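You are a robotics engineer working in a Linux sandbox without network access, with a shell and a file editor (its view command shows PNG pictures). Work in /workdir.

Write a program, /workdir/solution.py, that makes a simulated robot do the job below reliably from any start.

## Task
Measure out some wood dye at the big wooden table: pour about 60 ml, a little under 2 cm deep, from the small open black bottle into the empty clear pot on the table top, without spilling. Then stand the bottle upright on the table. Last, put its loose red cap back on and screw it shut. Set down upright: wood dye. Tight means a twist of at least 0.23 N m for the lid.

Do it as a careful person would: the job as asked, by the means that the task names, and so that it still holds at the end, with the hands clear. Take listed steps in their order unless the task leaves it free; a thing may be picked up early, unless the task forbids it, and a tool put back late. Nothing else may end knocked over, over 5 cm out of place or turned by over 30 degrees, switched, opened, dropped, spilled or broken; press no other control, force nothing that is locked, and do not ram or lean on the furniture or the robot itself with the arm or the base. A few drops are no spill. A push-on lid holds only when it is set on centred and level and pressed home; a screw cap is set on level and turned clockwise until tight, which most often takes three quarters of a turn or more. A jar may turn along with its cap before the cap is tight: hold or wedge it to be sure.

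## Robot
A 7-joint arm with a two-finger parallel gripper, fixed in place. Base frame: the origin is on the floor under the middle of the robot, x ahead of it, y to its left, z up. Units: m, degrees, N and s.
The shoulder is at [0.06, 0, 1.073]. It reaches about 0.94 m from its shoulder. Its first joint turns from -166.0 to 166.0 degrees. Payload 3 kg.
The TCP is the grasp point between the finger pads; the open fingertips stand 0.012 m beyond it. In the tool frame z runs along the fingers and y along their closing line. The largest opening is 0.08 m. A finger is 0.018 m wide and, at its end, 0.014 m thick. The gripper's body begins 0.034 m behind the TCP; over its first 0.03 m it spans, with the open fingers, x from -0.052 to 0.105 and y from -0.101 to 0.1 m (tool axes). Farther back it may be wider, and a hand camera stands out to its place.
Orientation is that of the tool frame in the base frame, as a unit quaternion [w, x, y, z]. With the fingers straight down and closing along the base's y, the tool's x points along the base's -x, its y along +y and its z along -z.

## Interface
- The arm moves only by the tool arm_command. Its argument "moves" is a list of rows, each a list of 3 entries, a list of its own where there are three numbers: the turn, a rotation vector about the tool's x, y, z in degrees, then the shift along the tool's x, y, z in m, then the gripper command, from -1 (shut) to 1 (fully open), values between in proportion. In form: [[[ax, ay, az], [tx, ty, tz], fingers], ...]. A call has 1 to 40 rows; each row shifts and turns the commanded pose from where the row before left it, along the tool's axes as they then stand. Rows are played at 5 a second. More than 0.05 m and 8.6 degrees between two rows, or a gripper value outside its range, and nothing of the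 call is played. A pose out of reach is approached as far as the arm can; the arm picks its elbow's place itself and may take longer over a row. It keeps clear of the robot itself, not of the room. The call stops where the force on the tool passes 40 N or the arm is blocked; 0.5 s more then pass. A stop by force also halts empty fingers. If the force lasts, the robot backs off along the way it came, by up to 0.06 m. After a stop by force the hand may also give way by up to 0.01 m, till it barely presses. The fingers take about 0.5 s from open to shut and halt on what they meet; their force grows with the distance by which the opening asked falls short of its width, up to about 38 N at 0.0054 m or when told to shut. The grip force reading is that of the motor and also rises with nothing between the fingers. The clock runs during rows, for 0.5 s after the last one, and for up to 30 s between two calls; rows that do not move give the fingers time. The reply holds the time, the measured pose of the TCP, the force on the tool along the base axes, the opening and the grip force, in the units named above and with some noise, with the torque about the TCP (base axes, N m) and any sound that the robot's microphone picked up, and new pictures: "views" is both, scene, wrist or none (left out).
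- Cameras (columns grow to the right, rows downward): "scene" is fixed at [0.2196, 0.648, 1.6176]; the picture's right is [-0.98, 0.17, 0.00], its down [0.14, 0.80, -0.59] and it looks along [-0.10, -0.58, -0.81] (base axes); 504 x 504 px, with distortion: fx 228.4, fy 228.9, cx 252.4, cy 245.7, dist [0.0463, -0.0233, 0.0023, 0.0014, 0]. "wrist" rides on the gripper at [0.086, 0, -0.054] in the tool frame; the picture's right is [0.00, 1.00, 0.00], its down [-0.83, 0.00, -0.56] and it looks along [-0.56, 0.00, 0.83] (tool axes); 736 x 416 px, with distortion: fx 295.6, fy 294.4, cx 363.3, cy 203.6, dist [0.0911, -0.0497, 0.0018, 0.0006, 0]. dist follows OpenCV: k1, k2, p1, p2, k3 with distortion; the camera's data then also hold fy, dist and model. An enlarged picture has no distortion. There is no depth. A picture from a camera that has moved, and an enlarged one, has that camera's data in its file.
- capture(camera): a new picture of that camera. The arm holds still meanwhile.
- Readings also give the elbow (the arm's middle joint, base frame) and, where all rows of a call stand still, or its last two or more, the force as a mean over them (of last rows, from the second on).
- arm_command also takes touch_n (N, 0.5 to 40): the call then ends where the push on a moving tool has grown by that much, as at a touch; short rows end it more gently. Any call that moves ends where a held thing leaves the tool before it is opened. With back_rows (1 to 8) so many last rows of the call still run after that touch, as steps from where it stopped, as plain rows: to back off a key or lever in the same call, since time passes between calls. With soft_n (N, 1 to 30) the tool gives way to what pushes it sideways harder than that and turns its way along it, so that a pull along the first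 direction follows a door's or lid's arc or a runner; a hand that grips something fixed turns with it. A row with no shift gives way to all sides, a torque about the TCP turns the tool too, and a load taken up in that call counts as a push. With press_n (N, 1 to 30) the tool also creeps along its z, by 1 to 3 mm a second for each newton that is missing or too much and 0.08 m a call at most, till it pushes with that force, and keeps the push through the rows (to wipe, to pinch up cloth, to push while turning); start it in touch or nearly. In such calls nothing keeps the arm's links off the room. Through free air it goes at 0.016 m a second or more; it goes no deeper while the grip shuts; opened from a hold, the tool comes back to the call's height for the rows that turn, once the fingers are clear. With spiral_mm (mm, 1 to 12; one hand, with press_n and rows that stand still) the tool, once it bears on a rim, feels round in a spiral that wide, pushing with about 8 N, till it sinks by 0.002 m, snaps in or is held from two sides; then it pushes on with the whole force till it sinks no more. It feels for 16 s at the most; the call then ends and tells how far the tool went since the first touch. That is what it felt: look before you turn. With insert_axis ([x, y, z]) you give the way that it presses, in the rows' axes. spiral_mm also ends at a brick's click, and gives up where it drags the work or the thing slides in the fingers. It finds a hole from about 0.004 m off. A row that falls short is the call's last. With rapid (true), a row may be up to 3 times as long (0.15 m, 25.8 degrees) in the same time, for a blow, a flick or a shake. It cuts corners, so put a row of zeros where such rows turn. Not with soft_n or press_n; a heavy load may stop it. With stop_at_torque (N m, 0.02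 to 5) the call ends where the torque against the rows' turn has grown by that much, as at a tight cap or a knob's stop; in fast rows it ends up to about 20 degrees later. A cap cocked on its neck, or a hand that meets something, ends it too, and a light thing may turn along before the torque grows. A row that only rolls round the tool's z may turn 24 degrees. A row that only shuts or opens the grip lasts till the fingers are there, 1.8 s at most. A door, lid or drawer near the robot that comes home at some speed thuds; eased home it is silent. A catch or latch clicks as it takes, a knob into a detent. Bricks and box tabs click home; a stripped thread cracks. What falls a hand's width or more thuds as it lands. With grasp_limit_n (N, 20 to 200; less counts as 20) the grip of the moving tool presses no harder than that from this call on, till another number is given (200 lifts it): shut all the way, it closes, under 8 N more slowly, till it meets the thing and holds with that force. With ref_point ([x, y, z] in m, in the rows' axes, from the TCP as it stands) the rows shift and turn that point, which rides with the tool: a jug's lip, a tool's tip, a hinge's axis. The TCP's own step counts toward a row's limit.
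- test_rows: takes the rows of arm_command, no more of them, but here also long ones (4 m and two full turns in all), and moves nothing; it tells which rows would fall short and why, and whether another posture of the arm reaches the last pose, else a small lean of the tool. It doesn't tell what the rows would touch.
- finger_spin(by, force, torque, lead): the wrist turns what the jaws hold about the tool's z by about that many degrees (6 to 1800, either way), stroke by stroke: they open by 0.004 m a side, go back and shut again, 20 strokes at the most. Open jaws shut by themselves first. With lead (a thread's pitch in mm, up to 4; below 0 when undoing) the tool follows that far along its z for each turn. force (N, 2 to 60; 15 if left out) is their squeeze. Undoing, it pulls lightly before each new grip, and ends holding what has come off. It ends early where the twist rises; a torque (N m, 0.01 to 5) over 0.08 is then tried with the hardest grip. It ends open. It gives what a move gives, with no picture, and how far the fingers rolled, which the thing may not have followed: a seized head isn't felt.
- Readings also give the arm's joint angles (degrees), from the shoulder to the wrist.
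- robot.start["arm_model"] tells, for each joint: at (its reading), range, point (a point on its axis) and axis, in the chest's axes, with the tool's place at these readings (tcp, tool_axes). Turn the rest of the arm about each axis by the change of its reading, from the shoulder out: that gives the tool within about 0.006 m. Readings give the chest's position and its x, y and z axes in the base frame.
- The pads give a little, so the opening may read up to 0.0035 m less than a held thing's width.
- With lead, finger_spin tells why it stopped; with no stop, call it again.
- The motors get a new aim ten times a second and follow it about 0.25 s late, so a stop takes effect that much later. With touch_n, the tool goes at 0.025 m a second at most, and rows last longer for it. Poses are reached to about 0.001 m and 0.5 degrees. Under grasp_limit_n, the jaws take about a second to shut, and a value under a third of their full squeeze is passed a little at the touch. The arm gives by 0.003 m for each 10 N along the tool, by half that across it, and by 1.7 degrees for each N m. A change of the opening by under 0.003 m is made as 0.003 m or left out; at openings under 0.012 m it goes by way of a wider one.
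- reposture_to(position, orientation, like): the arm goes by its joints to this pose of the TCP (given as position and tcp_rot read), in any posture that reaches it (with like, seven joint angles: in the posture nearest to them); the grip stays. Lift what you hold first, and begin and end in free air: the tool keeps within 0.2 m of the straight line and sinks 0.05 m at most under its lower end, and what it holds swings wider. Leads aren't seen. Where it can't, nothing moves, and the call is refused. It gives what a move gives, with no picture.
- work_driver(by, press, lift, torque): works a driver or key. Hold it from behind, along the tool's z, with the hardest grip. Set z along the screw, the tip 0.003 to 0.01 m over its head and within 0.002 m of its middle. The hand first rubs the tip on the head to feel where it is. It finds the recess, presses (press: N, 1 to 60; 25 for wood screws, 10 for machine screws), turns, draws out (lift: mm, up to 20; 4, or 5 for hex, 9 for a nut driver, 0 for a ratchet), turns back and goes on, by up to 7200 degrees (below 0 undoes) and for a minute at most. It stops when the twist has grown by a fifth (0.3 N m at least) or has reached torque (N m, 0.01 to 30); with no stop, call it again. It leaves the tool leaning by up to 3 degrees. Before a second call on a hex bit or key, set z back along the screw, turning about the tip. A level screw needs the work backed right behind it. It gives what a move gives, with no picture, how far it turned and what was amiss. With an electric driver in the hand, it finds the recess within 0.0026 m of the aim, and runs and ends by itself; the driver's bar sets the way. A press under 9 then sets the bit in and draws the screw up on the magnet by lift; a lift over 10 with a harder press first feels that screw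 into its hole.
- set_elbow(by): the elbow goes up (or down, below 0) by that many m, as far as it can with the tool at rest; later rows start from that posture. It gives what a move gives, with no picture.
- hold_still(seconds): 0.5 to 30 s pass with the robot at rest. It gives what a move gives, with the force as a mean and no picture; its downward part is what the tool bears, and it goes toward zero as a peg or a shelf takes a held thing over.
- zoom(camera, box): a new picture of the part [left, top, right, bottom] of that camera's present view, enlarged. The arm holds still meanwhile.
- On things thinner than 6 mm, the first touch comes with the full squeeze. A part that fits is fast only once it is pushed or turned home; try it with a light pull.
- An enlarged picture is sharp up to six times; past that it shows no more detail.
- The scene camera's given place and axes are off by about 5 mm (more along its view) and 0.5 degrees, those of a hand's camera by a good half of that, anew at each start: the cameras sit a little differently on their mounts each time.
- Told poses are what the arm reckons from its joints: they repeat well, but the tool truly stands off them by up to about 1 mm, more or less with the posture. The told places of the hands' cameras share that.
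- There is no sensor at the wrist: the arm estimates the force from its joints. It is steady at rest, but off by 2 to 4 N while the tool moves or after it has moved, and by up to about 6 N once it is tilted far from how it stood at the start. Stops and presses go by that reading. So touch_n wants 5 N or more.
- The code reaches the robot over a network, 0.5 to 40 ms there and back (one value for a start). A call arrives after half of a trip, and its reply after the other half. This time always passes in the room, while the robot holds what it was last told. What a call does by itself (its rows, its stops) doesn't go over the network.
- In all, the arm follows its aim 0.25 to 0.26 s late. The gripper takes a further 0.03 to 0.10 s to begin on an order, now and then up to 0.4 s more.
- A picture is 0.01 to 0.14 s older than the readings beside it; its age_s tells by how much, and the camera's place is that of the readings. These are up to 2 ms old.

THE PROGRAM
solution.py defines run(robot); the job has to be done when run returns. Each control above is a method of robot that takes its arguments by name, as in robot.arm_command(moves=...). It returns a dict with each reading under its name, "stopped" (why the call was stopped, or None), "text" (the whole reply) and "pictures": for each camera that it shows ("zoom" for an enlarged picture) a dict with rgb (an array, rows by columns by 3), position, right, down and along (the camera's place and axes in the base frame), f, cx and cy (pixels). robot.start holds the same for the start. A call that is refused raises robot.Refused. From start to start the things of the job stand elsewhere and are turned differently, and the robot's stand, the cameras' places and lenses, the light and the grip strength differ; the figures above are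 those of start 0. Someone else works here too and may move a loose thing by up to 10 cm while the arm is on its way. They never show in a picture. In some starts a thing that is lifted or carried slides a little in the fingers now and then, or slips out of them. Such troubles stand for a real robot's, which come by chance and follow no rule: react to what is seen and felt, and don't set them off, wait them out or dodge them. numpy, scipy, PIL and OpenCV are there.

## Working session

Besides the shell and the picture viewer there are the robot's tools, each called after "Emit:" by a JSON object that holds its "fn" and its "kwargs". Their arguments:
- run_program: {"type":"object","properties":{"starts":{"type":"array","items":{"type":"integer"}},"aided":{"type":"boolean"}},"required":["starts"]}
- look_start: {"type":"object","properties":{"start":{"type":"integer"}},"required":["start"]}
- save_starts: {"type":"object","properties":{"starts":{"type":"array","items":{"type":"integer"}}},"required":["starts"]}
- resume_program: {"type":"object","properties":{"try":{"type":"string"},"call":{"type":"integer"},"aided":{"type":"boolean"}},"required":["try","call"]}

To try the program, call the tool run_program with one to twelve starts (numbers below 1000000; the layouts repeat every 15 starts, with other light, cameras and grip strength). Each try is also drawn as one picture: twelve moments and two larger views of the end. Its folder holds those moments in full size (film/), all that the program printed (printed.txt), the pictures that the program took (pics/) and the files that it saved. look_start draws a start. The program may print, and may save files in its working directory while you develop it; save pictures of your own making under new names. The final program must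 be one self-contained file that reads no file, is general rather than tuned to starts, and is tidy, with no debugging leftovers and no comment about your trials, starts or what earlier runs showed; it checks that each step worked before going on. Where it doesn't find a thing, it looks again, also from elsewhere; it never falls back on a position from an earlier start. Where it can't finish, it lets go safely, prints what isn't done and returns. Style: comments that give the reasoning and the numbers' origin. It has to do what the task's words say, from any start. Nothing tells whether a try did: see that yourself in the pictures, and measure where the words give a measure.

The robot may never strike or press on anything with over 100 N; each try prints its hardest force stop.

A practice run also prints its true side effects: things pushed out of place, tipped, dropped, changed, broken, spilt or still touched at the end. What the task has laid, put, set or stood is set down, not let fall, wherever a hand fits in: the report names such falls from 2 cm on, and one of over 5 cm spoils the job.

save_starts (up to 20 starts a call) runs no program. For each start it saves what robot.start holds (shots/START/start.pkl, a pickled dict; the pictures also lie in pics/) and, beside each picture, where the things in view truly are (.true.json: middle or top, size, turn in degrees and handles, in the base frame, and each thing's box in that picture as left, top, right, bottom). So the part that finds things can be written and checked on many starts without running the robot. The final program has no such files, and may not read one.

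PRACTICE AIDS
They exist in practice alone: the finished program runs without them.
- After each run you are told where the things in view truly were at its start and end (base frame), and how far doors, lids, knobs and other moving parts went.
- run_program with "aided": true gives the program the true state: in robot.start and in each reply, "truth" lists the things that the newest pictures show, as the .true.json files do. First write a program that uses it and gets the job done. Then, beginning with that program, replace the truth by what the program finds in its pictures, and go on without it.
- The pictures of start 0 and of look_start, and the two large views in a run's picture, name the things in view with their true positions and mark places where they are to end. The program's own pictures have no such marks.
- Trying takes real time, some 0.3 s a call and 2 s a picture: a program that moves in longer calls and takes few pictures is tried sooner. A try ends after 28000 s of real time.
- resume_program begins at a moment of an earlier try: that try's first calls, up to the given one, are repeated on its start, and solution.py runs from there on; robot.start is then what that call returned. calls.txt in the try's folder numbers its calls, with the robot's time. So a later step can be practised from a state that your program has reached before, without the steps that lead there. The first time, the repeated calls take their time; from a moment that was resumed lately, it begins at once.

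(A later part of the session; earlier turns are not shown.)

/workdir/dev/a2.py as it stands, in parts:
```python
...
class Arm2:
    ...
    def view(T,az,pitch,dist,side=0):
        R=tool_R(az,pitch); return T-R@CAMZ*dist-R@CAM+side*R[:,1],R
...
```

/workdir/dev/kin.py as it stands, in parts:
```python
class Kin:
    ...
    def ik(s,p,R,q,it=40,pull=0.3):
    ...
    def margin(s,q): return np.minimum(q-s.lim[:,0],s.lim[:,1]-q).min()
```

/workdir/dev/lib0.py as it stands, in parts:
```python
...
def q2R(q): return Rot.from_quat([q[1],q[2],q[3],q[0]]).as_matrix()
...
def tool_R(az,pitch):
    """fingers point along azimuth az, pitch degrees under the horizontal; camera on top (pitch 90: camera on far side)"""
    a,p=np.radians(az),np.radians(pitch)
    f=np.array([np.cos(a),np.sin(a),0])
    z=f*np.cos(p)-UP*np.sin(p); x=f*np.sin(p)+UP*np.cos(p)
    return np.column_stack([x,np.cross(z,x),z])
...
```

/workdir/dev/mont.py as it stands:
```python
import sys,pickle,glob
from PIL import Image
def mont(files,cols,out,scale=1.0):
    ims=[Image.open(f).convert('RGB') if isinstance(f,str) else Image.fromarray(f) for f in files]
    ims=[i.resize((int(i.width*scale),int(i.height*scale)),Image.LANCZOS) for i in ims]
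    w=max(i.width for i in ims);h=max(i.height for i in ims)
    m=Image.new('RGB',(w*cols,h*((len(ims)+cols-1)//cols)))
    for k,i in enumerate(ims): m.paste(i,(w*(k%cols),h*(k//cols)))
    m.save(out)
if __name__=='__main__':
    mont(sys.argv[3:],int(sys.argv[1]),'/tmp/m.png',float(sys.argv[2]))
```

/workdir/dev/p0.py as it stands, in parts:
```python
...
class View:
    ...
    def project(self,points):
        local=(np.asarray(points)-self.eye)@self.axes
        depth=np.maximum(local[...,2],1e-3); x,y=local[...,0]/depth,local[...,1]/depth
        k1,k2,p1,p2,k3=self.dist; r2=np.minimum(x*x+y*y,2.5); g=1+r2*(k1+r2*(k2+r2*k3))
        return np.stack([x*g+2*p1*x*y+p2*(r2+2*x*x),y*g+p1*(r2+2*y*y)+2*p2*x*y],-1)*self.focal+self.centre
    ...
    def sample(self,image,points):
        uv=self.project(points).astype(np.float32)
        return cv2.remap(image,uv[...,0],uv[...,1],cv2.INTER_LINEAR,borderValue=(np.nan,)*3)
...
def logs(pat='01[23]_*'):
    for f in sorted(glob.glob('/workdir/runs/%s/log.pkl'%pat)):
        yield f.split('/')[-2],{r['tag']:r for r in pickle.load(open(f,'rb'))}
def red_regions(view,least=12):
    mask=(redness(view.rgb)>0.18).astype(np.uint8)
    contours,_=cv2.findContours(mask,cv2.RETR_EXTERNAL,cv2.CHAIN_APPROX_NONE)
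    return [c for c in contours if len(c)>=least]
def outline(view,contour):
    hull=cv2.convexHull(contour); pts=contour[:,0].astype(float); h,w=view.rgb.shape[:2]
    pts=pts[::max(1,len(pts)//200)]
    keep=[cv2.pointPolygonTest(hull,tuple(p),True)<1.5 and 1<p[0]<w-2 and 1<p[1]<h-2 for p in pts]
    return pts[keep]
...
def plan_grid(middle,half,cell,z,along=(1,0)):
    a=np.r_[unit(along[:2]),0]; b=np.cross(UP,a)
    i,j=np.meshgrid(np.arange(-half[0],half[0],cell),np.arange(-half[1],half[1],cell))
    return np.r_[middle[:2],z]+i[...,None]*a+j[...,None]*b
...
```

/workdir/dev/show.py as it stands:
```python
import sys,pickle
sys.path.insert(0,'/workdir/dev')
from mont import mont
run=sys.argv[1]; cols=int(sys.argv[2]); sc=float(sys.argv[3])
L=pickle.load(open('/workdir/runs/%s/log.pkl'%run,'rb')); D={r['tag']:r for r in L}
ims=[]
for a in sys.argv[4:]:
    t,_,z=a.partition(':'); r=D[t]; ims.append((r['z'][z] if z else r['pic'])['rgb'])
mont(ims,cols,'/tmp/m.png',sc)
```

View /tmp/m.png

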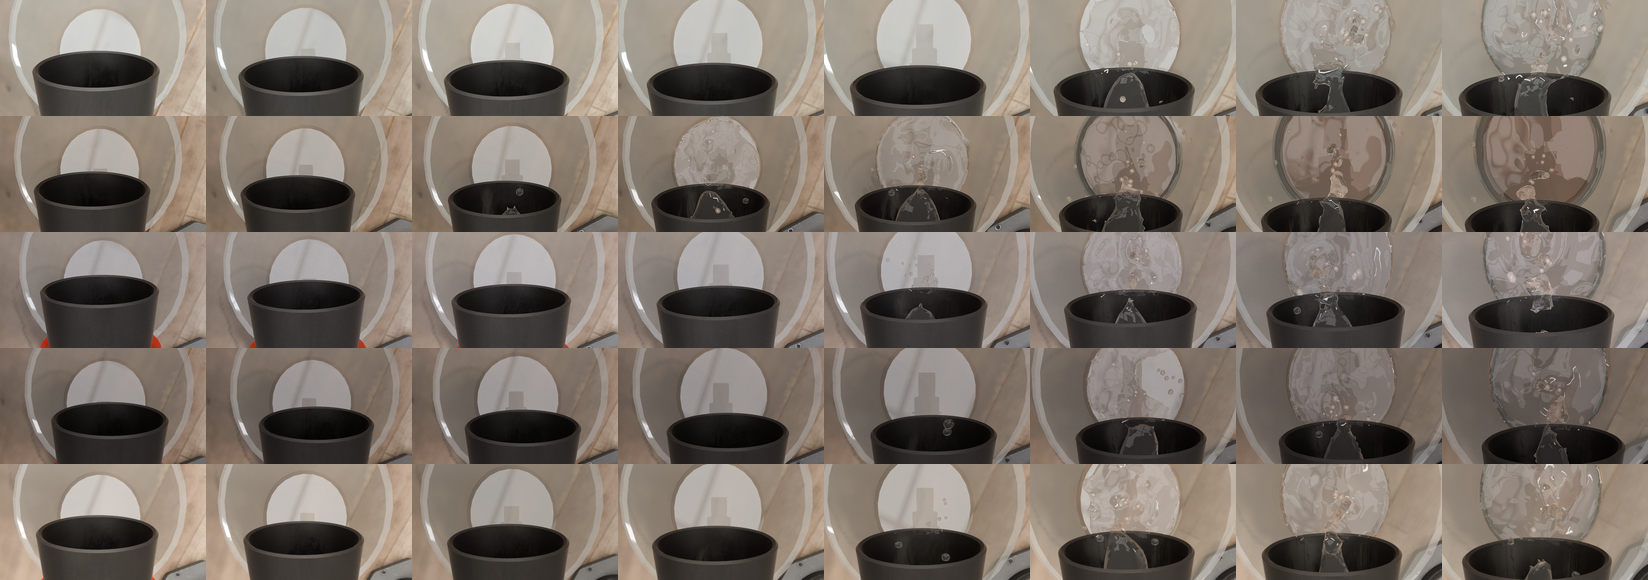

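```bash
cd /workdir; cat >> dev/p0.py <<'E'
def miss2(eye,rays,radius,half):
    a,b=[eye[:2]+rays[:,:2]*((z-eye[2])/rays[:,2:]) for z in (half,-half)]
    ab=b-a; t=np.clip(-(a*ab).sum(1)/((ab*ab).sum(1)+1e-12),0,1); near=a+ab*t[:,None]
    d=np.linalg.norm(near,axis=1)+1e-9
    shrink=np.abs(rays[:,2])/np.hypot(rays[:,2],(near*rays[:,:2]).sum(1)/d)
    return (d-radius)*shrink
UPRIGHT=np.array([[0,0,1],[0,-1,0],[1,0,0.]])
def inhand(view,p,R):
    uv=view.project(p+R@[0.051,0,0.002]); cc=max(red_regions(view,100),key=lambda q:cv2.pointPolygonTest(cv2.convexHull(q),tuple(uv),True))
    rays=view.rays(outline(view,cc))@R; eye=(view.eye-p)@R
    def res(x):
        B=Rotation.from_rotvec([0,x[3],0]).as_matrix()@UPRIGHT
        return miss2((eye-x[:3])@B,rays@B,0.018,0.0006)
    f=least_squares(res,[0.051,0,0.002,0],loss='cauchy',f_scale=0.0002,x_scale=[0.001,0.001,0.001,0.02])
    return f.x,np.median(np.abs(f.fun))
def ripple(view,foot):
    g=plan_grid(foot,(0.03,0.03),0.0003,foot[2]+0.003); im=view.sample(view.rgb.astype(np.float32).mean(2),g)
    ok=(np.linalg.norm(g[...,:2]-foot[:2],axis=2)<0.028)&(np.nan_to_num(im)>0.62*np.nanpercentile(im,90))
    ok=cv2.erode(ok.astype(np.uint8),np.ones((11,11)))>0
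    L=cv2.GaussianBlur(np.log(np.nan_to_num(im)+20),(0,0),1.3); G=np.hypot(cv2.Sobel(L,-1,1,0),cv2.Sobel(L,-1,0,1))/8
    return np.percentile(G[ok],70)*1000,ok.mean()
E
cat > /tmp/a.py <<'E'
import sys; sys.path.insert(0,'/workdir/dev')
from p0 import *
M=pickle.load(open('/tmp/mounts.pkl','rb')); ims=[]
for n,D in logs():
    if 'lev0' not in D: continue
    P=np.array(D['lev0']['truth']['odds pot']['centre']); P[2]=0.87
    print(n,' '.join('%s:%.1f'%(t[1:],ripple(View(D[t]['z']['floor'],M[n]),P)[0]) for t in D if 'floor' in D[t]['z']))
    if n[-1] in '47':
      for t in ['at','shut','lift','lift2','lev0','p74','p78','p82','lev82','p84','p88','lev88','down']:
        x,e=inhand(View(D[t]['pic'],M[n]),D[t]['p'],D[t]['R']); print('   ',t,x[:3]*1000,round(np.degrees(x[3]),2),round(e*1000,2))
E
python3 /tmp/a.py
```

```text
012_start1 68:4.7 70:3.2 72:2.4 74:2.4 76:2.4 78:3.1 80:11.6 82:15.0 84:7.1 86:15.2 88:7.9 90:8.2
012_start12 68:1.6 70:1.2 72:1.2 74:1.3 76:1.6 78:2.3 80:2.9 82:3.6 84:8.6 86:15.0 88:13.4 90:17.5
013_start2 74:1.1 76:1.3 78:1.4 80:1.5 82:1.6 84:9.1 86:13.5 88:17.6
013_start27 74:1.3 76:1.6 78:2.0 80:2.8 82:4.3 84:13.1 86:13.4 88:15.6
    at [51.58  0.78  1.2 ] 0.88 0.06
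    shut [51.5   0.42  1.26] 0.68 0.05
    lift [51.93  0.26  1.15] 1.16 0.05
    lift2 [51.37  0.48  1.59] 0.54 0.05
    lev0 [51.35  0.68  1.53] 0.96 0.07
    p74 [51.64  0.32  1.51] 1.28 0.05
    p78 [51.42  0.35  1.79] 1.22 0.05
    p82 [51.17  0.51  1.62] 1.03 0.04
    lev82 [50.81  0.19  1.5 ] 1.51 0.05
    p84 [51.46  0.5   1.73] 1.05 0.05
    p88 [51.35  0.37  1.83] 1.06 0.13
    lev88 [51.73  0.48  1.25] 1.22 0.05
    down [51.78  0.24  0.99] 0.73 0.06
013_start4 74:1.8 76:1.9 78:2.0 80:11.7 82:13.3 84:16.4 86:11.7 88:14.3
    at [50.69 -0.86  1.77] -0.1 0.04
    shut [50.96 -0.1   2.09] -0.05 0.06
    lift [51.3   0.08  2.12] 0.73 0.05
    lift2 [50.56 -0.43  2.63] 0.35 0.07
    lev0 [50.75 -0.76  2.75] 0.73 0.06
    p74 [52.18 -0.73  2.34] 0.4 0.05
    p78 [52.18 -0.52  2.39] 0.64 0.04
    p82 [52.09 -1.12  2.56] 0.72 0.05
    lev82 [48.34 -0.79  3.56] 0.82 0.05
    p84 [50.86 -0.96  2.93] 1.28 0.05
    p88 [50.57 -1.34  2.47] 0.85 0.04
    lev88 [48.63 -0.84  3.1 ] 0.82 0.05
    down [49.22 -0.5   3.1 ] 0.06 0.05
013_start5 74:2.3 76:2.3 78:2.2 80:2.4 82:3.9 84:13.2 86:16.8 88:20.0
013_start6 74:2.0 76:2.3 78:2.5 80:2.7 82:2.7 84:12.2 86:16.1 88:19.9
```

```bash
cd /workdir; cat dev/lib0.py dev/kin.py > /tmp/k.py; cat >> /tmp/k.py <<'E'
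np.set_printoptions(suppress=True,linewidth=170,precision=3)
for s in [0,1,2,3,7,11]:
    S=pickle.load(open(f'shots/{s}/start.pkl','rb')); p=S['pictures']['wrist']; R=q2R(S['tcp_rot'])
    print(s,R.T@(np.array(p['position'])-S['position']),R.T@np.array(p['along']),p['f'],p['cx'],p['cy'],p['dist'])
print({k:v for k,v in p.items() if k!='rgb'})
K=Kin(S); H=lambda a:np.array([np.cos(np.radians(a)),np.sin(np.radians(a)),0]); O=np.array([0.06,0,0.87])
for r in [0.7,0.75,0.78,0.81]:
    print('down',r,[(z,round(K.ik(O+r*H(40)+[0,0,z],tool_R(220,90),[40,30,0,90,0,60,0])[1],3)) for z in [0.015,0.2,0.33]])
for r in [0.5,0.6,0.72,0.82]:
    out=[]
    for off in [-15,-25,-35,-50,-65,-80]:
        q,e=K.ik(O+r*H(40)+[0,0,0.08],tool_R(40+off,0),[25,20,30,135,-130,80,-27],it=80); out.append('%d:%.0f%s'%(off,K.margin(q),'!' if e>0.002 else ''))
    print('side',r,out)
for r in [0.55,0.62,0.72,0.8]:
    out=[]
    for off in [-40,-50,-65,-80]:
        R=tool_R(20+off,0); q,e=K.ik(O+r*H(20)+R@[0.11,0.175,-0.146],R,[30,16,25,152,-103,93,-15],it=80); out.append('%d:%.0f%s'%(off,K.margin(q),'!' if e>0.002 else '')+str(np.round(q).astype(int)).replace('  ',' '))
    print('level',r,*out)
E
python3 /tmp/k.py; python3 dev/show.py 013_start2 3 0.6 cap1:cap cap2:cap neck1 neck1:collar end end:cap
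```

```text
0 [ 0.085 -0.001 -0.054] [-0.562  0.002  0.827] 295.6 363.3 203.6 [ 0.091 -0.05   0.002  0.001  0.   ]
1 [ 0.085  0.001 -0.053] [-0.564 -0.001  0.826] 295.6 363.3 203.6 [ 0.091 -0.05   0.002  0.001  0.   ]
2 [ 0.085  0.001 -0.053] [-0.563 -0.001  0.827] 295.6 363.3 203.6 [ 0.091 -0.05   0.002  0.001  0.   ]
3 [ 0.086  0.001 -0.054] [-0.563 -0.001  0.827] 295.6 363.3 203.6 [ 0.091 -0.05   0.002  0.001  0.   ]
7 [ 0.085  0.001 -0.053] [-0.562  0.001  0.828] 295.6 363.3 203.6 [ 0.091 -0.05   0.002  0.001  0.   ]
11 [ 0.086  0.002 -0.053] [-0.563  0.     0.826] 295.6 363.3 203.6 [ 0.091 -0.05   0.002  0.001  0.   ]
{'position': array([0.173, 0.292, 1.24 ]), 'right': array([-0.,  1., -0.]), 'down': array([0.826, 0.   , 0.563]), 'along': array([ 0.563,  0.   , -0.826]), 'f': 295.6, 'cx': 363.3, 'cy': 203.6, 'fy': 294.4, 'dist': array([ 0.091, -0.05 ,  0.002,  0.001,  0.   ]), 'model': 'radial', 'age_s': 0.089}
down 0.7 [(0.015, np.float64(0.0)), (0.2, np.float64(0.0)), (0.33, np.float64(0.0))]
down 0.75 [(0.015, np.float64(0.0)), (0.2, np.float64(0.0)), (0.33, np.float64(0.033))]
down 0.78 [(0.015, np.float64(0.0)), (0.2, np.float64(0.002)), (0.33, np.float64(0.059))]
down 0.81 [(0.015, np.float64(0.003)), (0.2, np.float64(0.04)), (0.33, np.float64(0.086))]
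side 0.5 ['-15:8', '-25:18', '-35:22', '-50:29', '-65:38', '-80:48']
side 0.6 ['-15:9', '-25:22', '-35:35', '-50:46', '-65:55', '-80:62']
side 0.72 ['-15:14', '-25:28', '-35:41', '-50:57', '-65:55', '-80:46']
side 0.82 ['-15:21', '-25:41', '-35:44', '-50:44', '-65:35', '-80:16!']
level 0.55 -40:0![ -6 -41  62 174 -101  51 -10] -50:1[ 30 -14 31 173 -87 83 -19] -65:18[ 34  2 34 156 -70 100 -20] -80:39[ 38 18 30 135 -59 114 -20]
level 0.62 -40:4[  3 -12  37 170 -118  74 -14] -50:11[ 24 -4 27 163 -98 85 -20] -65:27[ 32  9 28 147 -79 100 -23] -80:48[ 38 23 25 126 -67 114 -25]
level 0.72 -40:20[ 22  3  11 154 -125  77 -19] -50:26[ 28  8  14 148 -107  84 -24] -65:42[ 34 19 18 132 -87 98 -29] -80:63[ 40 32 17 111 -75 112 -34]
level 0.8 -40:35[ 34  13  -4 139 -127  72 -21] -50:40[ 34  17  4 134 -110  80 -28] -65:55[ 37 26 10 119 -91 95 -35] -80:59[ 44 40  9 95 -79 109 -41]
```

View /tmp/m.png

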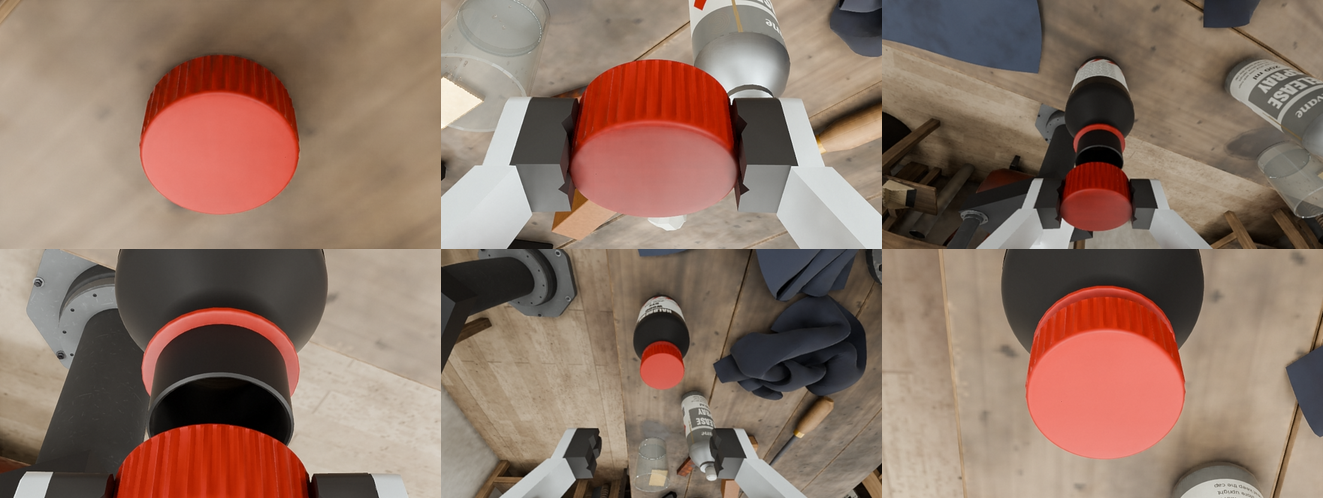

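```bash
cd /workdir; ls; ls dev runs; cat dev/lib0.py; cat dev/p0.py
```

```text
dev
pics
runs
shots
solution.py
start0
dev:
a1.py
a2.py
e1.py
e10.py
e11.py
e12.py
e2.py
e3.py
e4.py
e5.py
e6.py
e7.py
e8.py
e9.py
kin.py
lib0.py
meas.py
mont.py
p0.py
show.py
t1.py
vol.py
x0.py

runs:
002_start0
003_start0
004_start0
005_start0
006_start0
007_start0
008_start0
009_start0
010_start0
011_start0
012_start1
012_start12
013_start2
013_start27
013_start3
013_start4
013_start5
013_start6
014_start6
015_start6
016_start6
017_start6
018_start6
019_start6
020_start6
021_start6
import numpy as np, cv2, pickle, time
from scipy.spatial.transform import Rotation as Rot
UP=np.array([0,0,1.])
def unit(v):
    v=np.asarray(v,float); return v/np.linalg.norm(v)
def q2R(q): return Rot.from_quat([q[1],q[2],q[3],q[0]]).as_matrix()
def R2q(R):
    x,y,z,w=Rot.from_matrix(R).as_quat(); return [float(w),float(x),float(y),float(z)]
def turn(axis,deg): return Rot.from_rotvec(unit(axis)*np.radians(deg)).as_matrix()
def tool_R(az,pitch):
    """fingers point along azimuth az, pitch degrees under the horizontal; camera on top (pitch 90: camera on far side)"""
    a,p=np.radians(az),np.radians(pitch)
    f=np.array([np.cos(a),np.sin(a),0])
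    z=f*np.cos(p)-UP*np.sin(p); x=f*np.sin(p)+UP*np.cos(p)
    return np.column_stack([x,np.cross(z,x),z])
CAM=np.array([0.086,0,-0.054]); CAMZ=unit([-0.5633,0,0.8262])
class Arm:
    def __init__(s,robot):
        s.r=robot; s.grip=1.0; s.take(robot.start); s.n=0
    def take(s,rep):
        s.rep=rep; s.p=np.array(rep['position']); s.R=q2R(rep['tcp_rot']); s.q=np.array(rep['joint angles']); return rep
    def rows(s,poses,step=0.04,ang=7.0,p0=None,R0=None):
        p=s.p if p0 is None else p0; R=s.R if R0 is None else R0; out=[]
        for p1,R1 in poses:
            rv=Rot.from_matrix(R.T@R1).as_rotvec(); d=np.asarray(p1)-p
            n=max(1,int(np.ceil(max(np.linalg.norm(d)/step,np.degrees(np.linalg.norm(rv))/ang))))
            for i in range(n):
                out.append([np.degrees(rv/n).tolist(),(R.T@d/n).tolist(),s.grip]); R=R@Rot.from_rotvec(rv/n).as_matrix()
            p=np.asarray(p1,float)
        return out
    def play(s,rows,**k):
        for i in range(0,len(rows),40):
            rep=s.take(s.r.arm_command(moves=rows[i:i+40],**k))
            if rep['stopped']: print('STOP',rep['stopped']); break
        return rep
    def go(s,p,R,step=0.04,ang=7.0,**k):
        rep=s.play(s.rows([(p,R)],step,ang),**k)
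        print('go err mm',np.round((s.p-p)*1000,1),'deg',np.round(np.degrees(Rot.from_matrix(R.T@s.R).as_rotvec()),2),'q',s.q,'F',rep['contact_force'],'t',rep['time'])
        return rep
    def fingers(s,g,**k):
        s.grip=g; return s.play([[[0,0,0],[0,0,0],g]],**k)
def project(pic,P):
    P=np.atleast_2d(P)-pic['position']
    z=P@pic['along']; x=P@pic['right']/z; y=P@pic['down']/z
    k=pic.get('dist')
    if k is not None:
        r2=x*x+y*y; g=1+k[0]*r2+k[1]*r2*r2+k[4]*r2**3
        x,y=x*g+2*k[2]*x*y+k[3]*(r2+2*x*x), y*g+k[2]*(r2+2*y*y)+2*k[3]*x*y
    return np.column_stack([pic['cx']+pic['f']*x,pic['cy']+pic.get('fy',pic['f'])*y])
def rays(pic,uv):
    uv=np.atleast_2d(np.asarray(uv,float))
    xd=(uv[:,0]-pic['cx'])/pic['f']; yd=(uv[:,1]-pic['cy'])/pic.get('fy',pic['f'])
    x,y=xd.copy(),yd.copy(); k=pic.get('dist')
    if k is not None:
        for _ in range(12):
            r2=x*x+y*y; g=1+k[0]*r2+k[1]*r2*r2+k[4]*r2**3
            x,y=(xd-2*k[2]*x*y-k[3]*(r2+2*x*x))/g,(yd-k[2]*(r2+2*y*y)-2*k[3]*x*y)/g
    return np.outer(x,pic['right'])+np.outer(y,pic['down'])+pic['along']
def on_plane(pic,uv,z):
    d=rays(pic,uv); return pic['position']+d*((z-pic['position'][2])/d[:,2])[:,None]
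def save(name,obj): pickle.dump(obj,open(name+'.pkl','wb'))
def zoom_at(robot,pic,cam,P,half):
    u,v=project(pic,P)[0]; d=(np.asarray(P)-pic['position'])@pic['along']; h=half*pic['f']/d
    H,W=pic['rgb'].shape[:2]
    box=[int(max(0,u-h)),int(max(0,v-h)),int(min(W,u+h)),int(min(H,v+h))]
    return robot.zoom(camera=cam,box=box)
def truth(rep,name):
    for t in rep.get('truth',[]):
        if t['name']==name: return t
import numpy as np, cv2, pickle, glob, sys
from scipy.optimize import least_squares
from scipy.spatial.transform import Rotation
from scipy import ndimage
sys.path.insert(0,'/workdir/dev')
from mont import mont
np.set_printoptions(suppress=True,linewidth=170,precision=2)
UP=np.array([0,0,1.])
def unit(v):
    v=np.asarray(v,float); return v/np.linalg.norm(v)
class View:
    def __init__(self,picture,mount=None):
        self.picture=picture; self.rgb=picture['rgb']
        self.focal=np.array([picture['f'],picture.get('fy',picture['f'])]); self.centre=np.array([picture['cx'],picture['cy']])
        self.dist=np.array(picture.get('dist',np.zeros(5)),float)
        told=np.column_stack([picture['right'],picture['down'],picture['along']])
        mount=np.zeros(6) if mount is None else mount
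        self.eye=np.array(picture['position'])+told@mount[:3]
        self.axes=told@Rotation.from_rotvec(mount[3:]).as_matrix()
    def project(self,points):
        local=(np.asarray(points)-self.eye)@self.axes
        depth=np.maximum(local[...,2],1e-3); x,y=local[...,0]/depth,local[...,1]/depth
        k1,k2,p1,p2,k3=self.dist; r2=np.minimum(x*x+y*y,2.5); g=1+r2*(k1+r2*(k2+r2*k3))
        return np.stack([x*g+2*p1*x*y+p2*(r2+2*x*x),y*g+p1*(r2+2*y*y)+2*p2*x*y],-1)*self.focal+self.centre
    def rays(self,pixels):
        flat=(np.asarray(pixels,float).reshape(-1,1,2)-self.centre)/self.focal
        if self.dist.any(): flat=cv2.undistortPointsIter(flat,np.eye(3),self.dist,None,None,(cv2.TERM_CRITERIA_COUNT,15,0))
        return np.column_stack([flat[:,0],np.ones(len(flat))])@self.axes.T
    def at_height(self,rays,z):
        return self.eye+rays*((z-self.eye[2])/rays[:,2])[:,None]
    def sample(self,image,points):
        uv=self.project(points).astype(np.float32)
        return cv2.remap(image,uv[...,0],uv[...,1],cv2.INTER_LINEAR,borderValue=(np.nan,)*3)
def redness(rgb):
    r,g,b=cv2.split(cv2.GaussianBlur(rgb.astype(np.float32),(0,0),0.7))
    return (r-np.maximum(g,b)-1.5*np.maximum(g-b,0))/(r+25)
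def logs(pat='01[23]_*'):
    for f in sorted(glob.glob('/workdir/runs/%s/log.pkl'%pat)):
        yield f.split('/')[-2],{r['tag']:r for r in pickle.load(open(f,'rb'))}
def red_regions(view,least=12):
    mask=(redness(view.rgb)>0.18).astype(np.uint8)
    contours,_=cv2.findContours(mask,cv2.RETR_EXTERNAL,cv2.CHAIN_APPROX_NONE)
    return [c for c in contours if len(c)>=least]
def outline(view,contour):
    hull=cv2.convexHull(contour); pts=contour[:,0].astype(float); h,w=view.rgb.shape[:2]
    pts=pts[::max(1,len(pts)//200)]
    keep=[cv2.pointPolygonTest(hull,tuple(p),True)<1.5 and 1<p[0]<w-2 and 1<p[1]<h-2 for p in pts]
    return pts[keep]
def miss(view,pixels,centre,radius,half):
    rays=view.rays(pixels)
    a=view.at_height(rays,centre[2]+half)[:,:2]-centre[:2]; b=view.at_height(rays,centre[2]-half)[:,:2]-centre[:2]
    ab=b-a; t=np.clip(-(a*ab).sum(1)/((ab*ab).sum(1)+1e-12),0,1); near=a+ab*t[:,None]
    d=np.linalg.norm(near,axis=1); n=near/(d[:,None]+1e-9)
    u=rays/np.linalg.norm(rays,axis=1)[:,None]
    shrink=np.abs(u[:,2])/np.sqrt(u[:,2]**2+((n*u[:,:2]).sum(1))**2)
    return (d-radius)*shrink
def grey(view): return cv2.cvtColor(view.rgb,cv2.COLOR_RGB2GRAY).astype(np.float32)
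def plan_grid(middle,half,cell,z,along=(1,0)):
    a=np.r_[unit(along[:2]),0]; b=np.cross(UP,a)
    i,j=np.meshgrid(np.arange(-half[0],half[0],cell),np.arange(-half[1],half[1],cell))
    return np.r_[middle[:2],z]+i[...,None]*a+j[...,None]*b
def ring_kernel(radius,cell):
    n=int(radius/cell)+3; y,x=np.mgrid[-n:n+1,-n:n+1]; r=np.hypot(x,y)+1e-9
    w=np.exp(-0.5*((r-radius/cell)/0.6)**2); return (w/w.sum()).astype(np.float32),(x/r).astype(np.float32),(y/r).astype(np.float32)
def pot_votes(view,grid,cell):
    light=np.log(view.rgb.astype(np.float32)[...,1:].mean(2)+20)
    def flat(dz):
        im=view.sample(light,grid+[0,0,dz]); return cv2.GaussianBlur(im,(0,0),0.8)
    im=flat(0.003); gx,gy=cv2.Sobel(im,-1,1,0)/8,cv2.Sobel(im,-1,0,1)/8; s=np.hypot(gx,gy)+0.008
    w,cx,cy=ring_kernel(0.032,cell); F=lambda a,k:cv2.filter2D(np.nan_to_num(a),-1,k)
    floor=-F(gx/s,w*cx)-F(gy/s,w*cy)
    im=flat(0.084); xx,yy,xy=cv2.Sobel(im,-1,2,0)/4,cv2.Sobel(im,-1,0,2)/4,cv2.Sobel(im,-1,1,1)/4; s=np.sqrt(xx*xx+yy*yy+2*xy*xy)+0.008
    w,cx,cy=ring_kernel(0.039,cell)
    rim=-F(xx/s,w*cx*cx)-F(yy/s,w*cy*cy)-F(xy/s,2*w*cx*cy)
    return floor,rim
def stereo_points(a,b,table):
    cell=0.0015; base=b.eye-a.eye; grid=plan_grid((a.eye+b.eye)/2,(0.55,0.36),cell,table,base)
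    ims=[]
    for v in (a,b):
        im=v.sample(v.rgb.astype(np.float32),grid)
        ims.append(im)
    def finger_free(v):
        uv=v.project(grid); h,w=v.rgb.shape[:2]
        return (uv[...,0]>2)&(uv[...,0]<w-3)&(uv[...,1]>2)&(uv[...,1]<0.70*h)
    length=np.linalg.norm(base[:2]); above=a.eye[2]-table
    low=-int(0.8*length/cell)-2; span=16*int(np.ceil((1.6*length/cell-low)/16))
    pad=span
    pic=[cv2.copyMakeBorder(np.nan_to_num(i).astype(np.uint8),0,0,pad,pad,cv2.BORDER_CONSTANT) for i in ims]
    m=cv2.StereoSGBM_create(low,span,5,P1=8*75,P2=48*75,disp12MaxDiff=1,uniquenessRatio=10,speckleWindowSize=60,speckleRange=2,mode=cv2.STEREO_SGBM_MODE_HH4)
    d=m.compute(*pic)[:,pad:-pad]/16
    good=(d>=low)&finger_free(a)
    cols=np.clip(np.arange(d.shape[1])-np.round(d).astype(int),0,d.shape[1]-1)
    good&=np.take_along_axis(finger_free(b),cols,1)
    shift=d[good]*cell
    return a.eye+(grid[good]-a.eye)*(length/(length+shift))[:,None]
def quick_mount(D):
    obs=[]
    for tag in ['c0','c1','t1','c2','pre']:
        for k,z in D[tag]['z'].items():
            if k=='pot': continue
            v=View(z); T=D[tag]['truth']; c=np.array(T['lid']['centre']) if k=='cap' else np.array(T['wood dye bottle']['centre'])+[0,0,0.057]
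            uv=v.project(c); cc=min(red_regions(v,100),key=lambda q:np.linalg.norm(q[:,0].mean(0)-uv)); obs.append((k,z,outline(v,cc),c))
    def res(x):
        out=[np.r_[x[:3]/0.003,x[3:6]/0.006]*0.001]
        for k,z,px,c in obs:
            out.append(miss(View(z,x[:6]),px,np.r_[c[:2],0.8775],0.0179,0.0073) if k=='cap' else miss(View(z,x[:6]),px,np.r_[c[:2],1.0009],0.018,0.0006))
        return np.concatenate(out)
    return least_squares(res,np.zeros(6),loss='soft_l1',f_scale=0.0005,x_scale=0.001).x
def circle(radius,z,n=72):
    a=np.linspace(0,2*np.pi,n,endpoint=False); return np.column_stack([radius*np.cos(a),radius*np.sin(a),np.full(n,z)])
class Edges:
    def __init__(self,view,blur=1.5):
        self.view=view; light=cv2.GaussianBlur(np.log(view.rgb.astype(np.float32).mean(2)+20),(0,0),blur)
        g=np.dstack([cv2.Sobel(light,-1,1,0),cv2.Sobel(light,-1,0,1)])/8; self.raw=g
        self.field=g/(np.linalg.norm(g,axis=2,keepdims=True)+0.004)
    def across(self,rings):
        uv=self.view.project(rings).astype(np.float32); t=np.roll(uv,-1,-2)-np.roll(uv,1,-2); t/=np.linalg.norm(t,axis=-1,keepdims=True)+1e-6
        g=cv2.remap(self.field,uv[...,0],uv[...,1],cv2.INTER_LINEAR)
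        return g[...,0]*t[...,1]-g[...,1]*t[...,0]
def pot_pose(view,foot,reach=0.006,step=0.0004,floor=True):
    E=Edges(view); feet=plan_grid(foot,(reach,reach),step,foot[2]).reshape(-1,1,3)
    parts=[E.across(feet+circle(0.040,0.084)).mean(1),-E.across(feet+circle(0.037,0.084)).mean(1),E.across(feet+circle(0.0327,0.003)).mean(1)]
    return feet[:,0],np.array(parts)
def ring_height(view,foot):
    E=Edges(view,1.2); step=0.0002; h=np.arange(-0.004,0.045,step); r=0.0327+h*0.0043/0.081
    facing=np.arctan2(*(view.eye-foot)[1::-1]); prof=[]
    for side in (facing,facing+np.pi):
        a=side+np.radians(np.linspace(-62,62,60))
        prof.append(E.across(foot+np.stack([np.outer(r,np.cos(a)),np.outer(r,np.sin(a)),np.outer(0.003+h,np.ones(60))],-1))[:,1:-1].mean(1))
    near,far=prof; at=lambda p,mm:np.interp(h+mm/1000,h,p)
    score=-far+at(far,-1.6)-0.5*at(far,-3.3)+0.7*(at(near,1.3)-at(near,-0.2))
    score[h<0.002]=-1; i=score.argmax()
    return h[i],score[i],score[np.abs(h-h[i])>0.002].max()
def volume(h):
    r0=32.7; r1=r0+4.3*h/0.081; return np.pi*h*(r0*r0+r0*r1+r1*r1)/3
def miss2(eye,rays,radius,half):
    a,b=[eye[:2]+rays[:,:2]*((z-eye[2])/rays[:,2:]) for z in (half,-half)]
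    ab=b-a; t=np.clip(-(a*ab).sum(1)/((ab*ab).sum(1)+1e-12),0,1); near=a+ab*t[:,None]
    d=np.linalg.norm(near,axis=1)+1e-9
    shrink=np.abs(rays[:,2])/np.hypot(rays[:,2],(near*rays[:,:2]).sum(1)/d)
    return (d-radius)*shrink
UPRIGHT=np.array([[0,0,1],[0,-1,0],[1,0,0.]])
def inhand(view,p,R):
    uv=view.project(p+R@[0.051,0,0.002]); cc=max(red_regions(view,100),key=lambda q:cv2.pointPolygonTest(cv2.convexHull(q),tuple(uv),True))
    rays=view.rays(outline(view,cc))@R; eye=(view.eye-p)@R
    def res(x):
        B=Rotation.from_rotvec([0,x[3],0]).as_matrix()@UPRIGHT
        return miss2((eye-x[:3])@B,rays@B,0.018,0.0006)
    f=least_squares(res,[0.051,0,0.002,0],loss='cauchy',f_scale=0.0002,x_scale=[0.001,0.001,0.001,0.02])
    return f.x,np.median(np.abs(f.fun))
def ripple(view,foot):
    g=plan_grid(foot,(0.03,0.03),0.0003,foot[2]+0.003); im=view.sample(view.rgb.astype(np.float32).mean(2),g)
    ok=(np.linalg.norm(g[...,:2]-foot[:2],axis=2)<0.028)&(np.nan_to_num(im)>0.62*np.nanpercentile(im,90))
    ok=cv2.erode(ok.astype(np.uint8),np.ones((11,11)))>0
    L=cv2.GaussianBlur(np.log(np.nan_to_num(im)+20),(0,0),1.3); G=np.hypot(cv2.Sobel(L,-1,1,0),cv2.Sobel(L,-1,0,1))/8
    return np.percentile(G[ok],70)*1000,ok.mean()
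```

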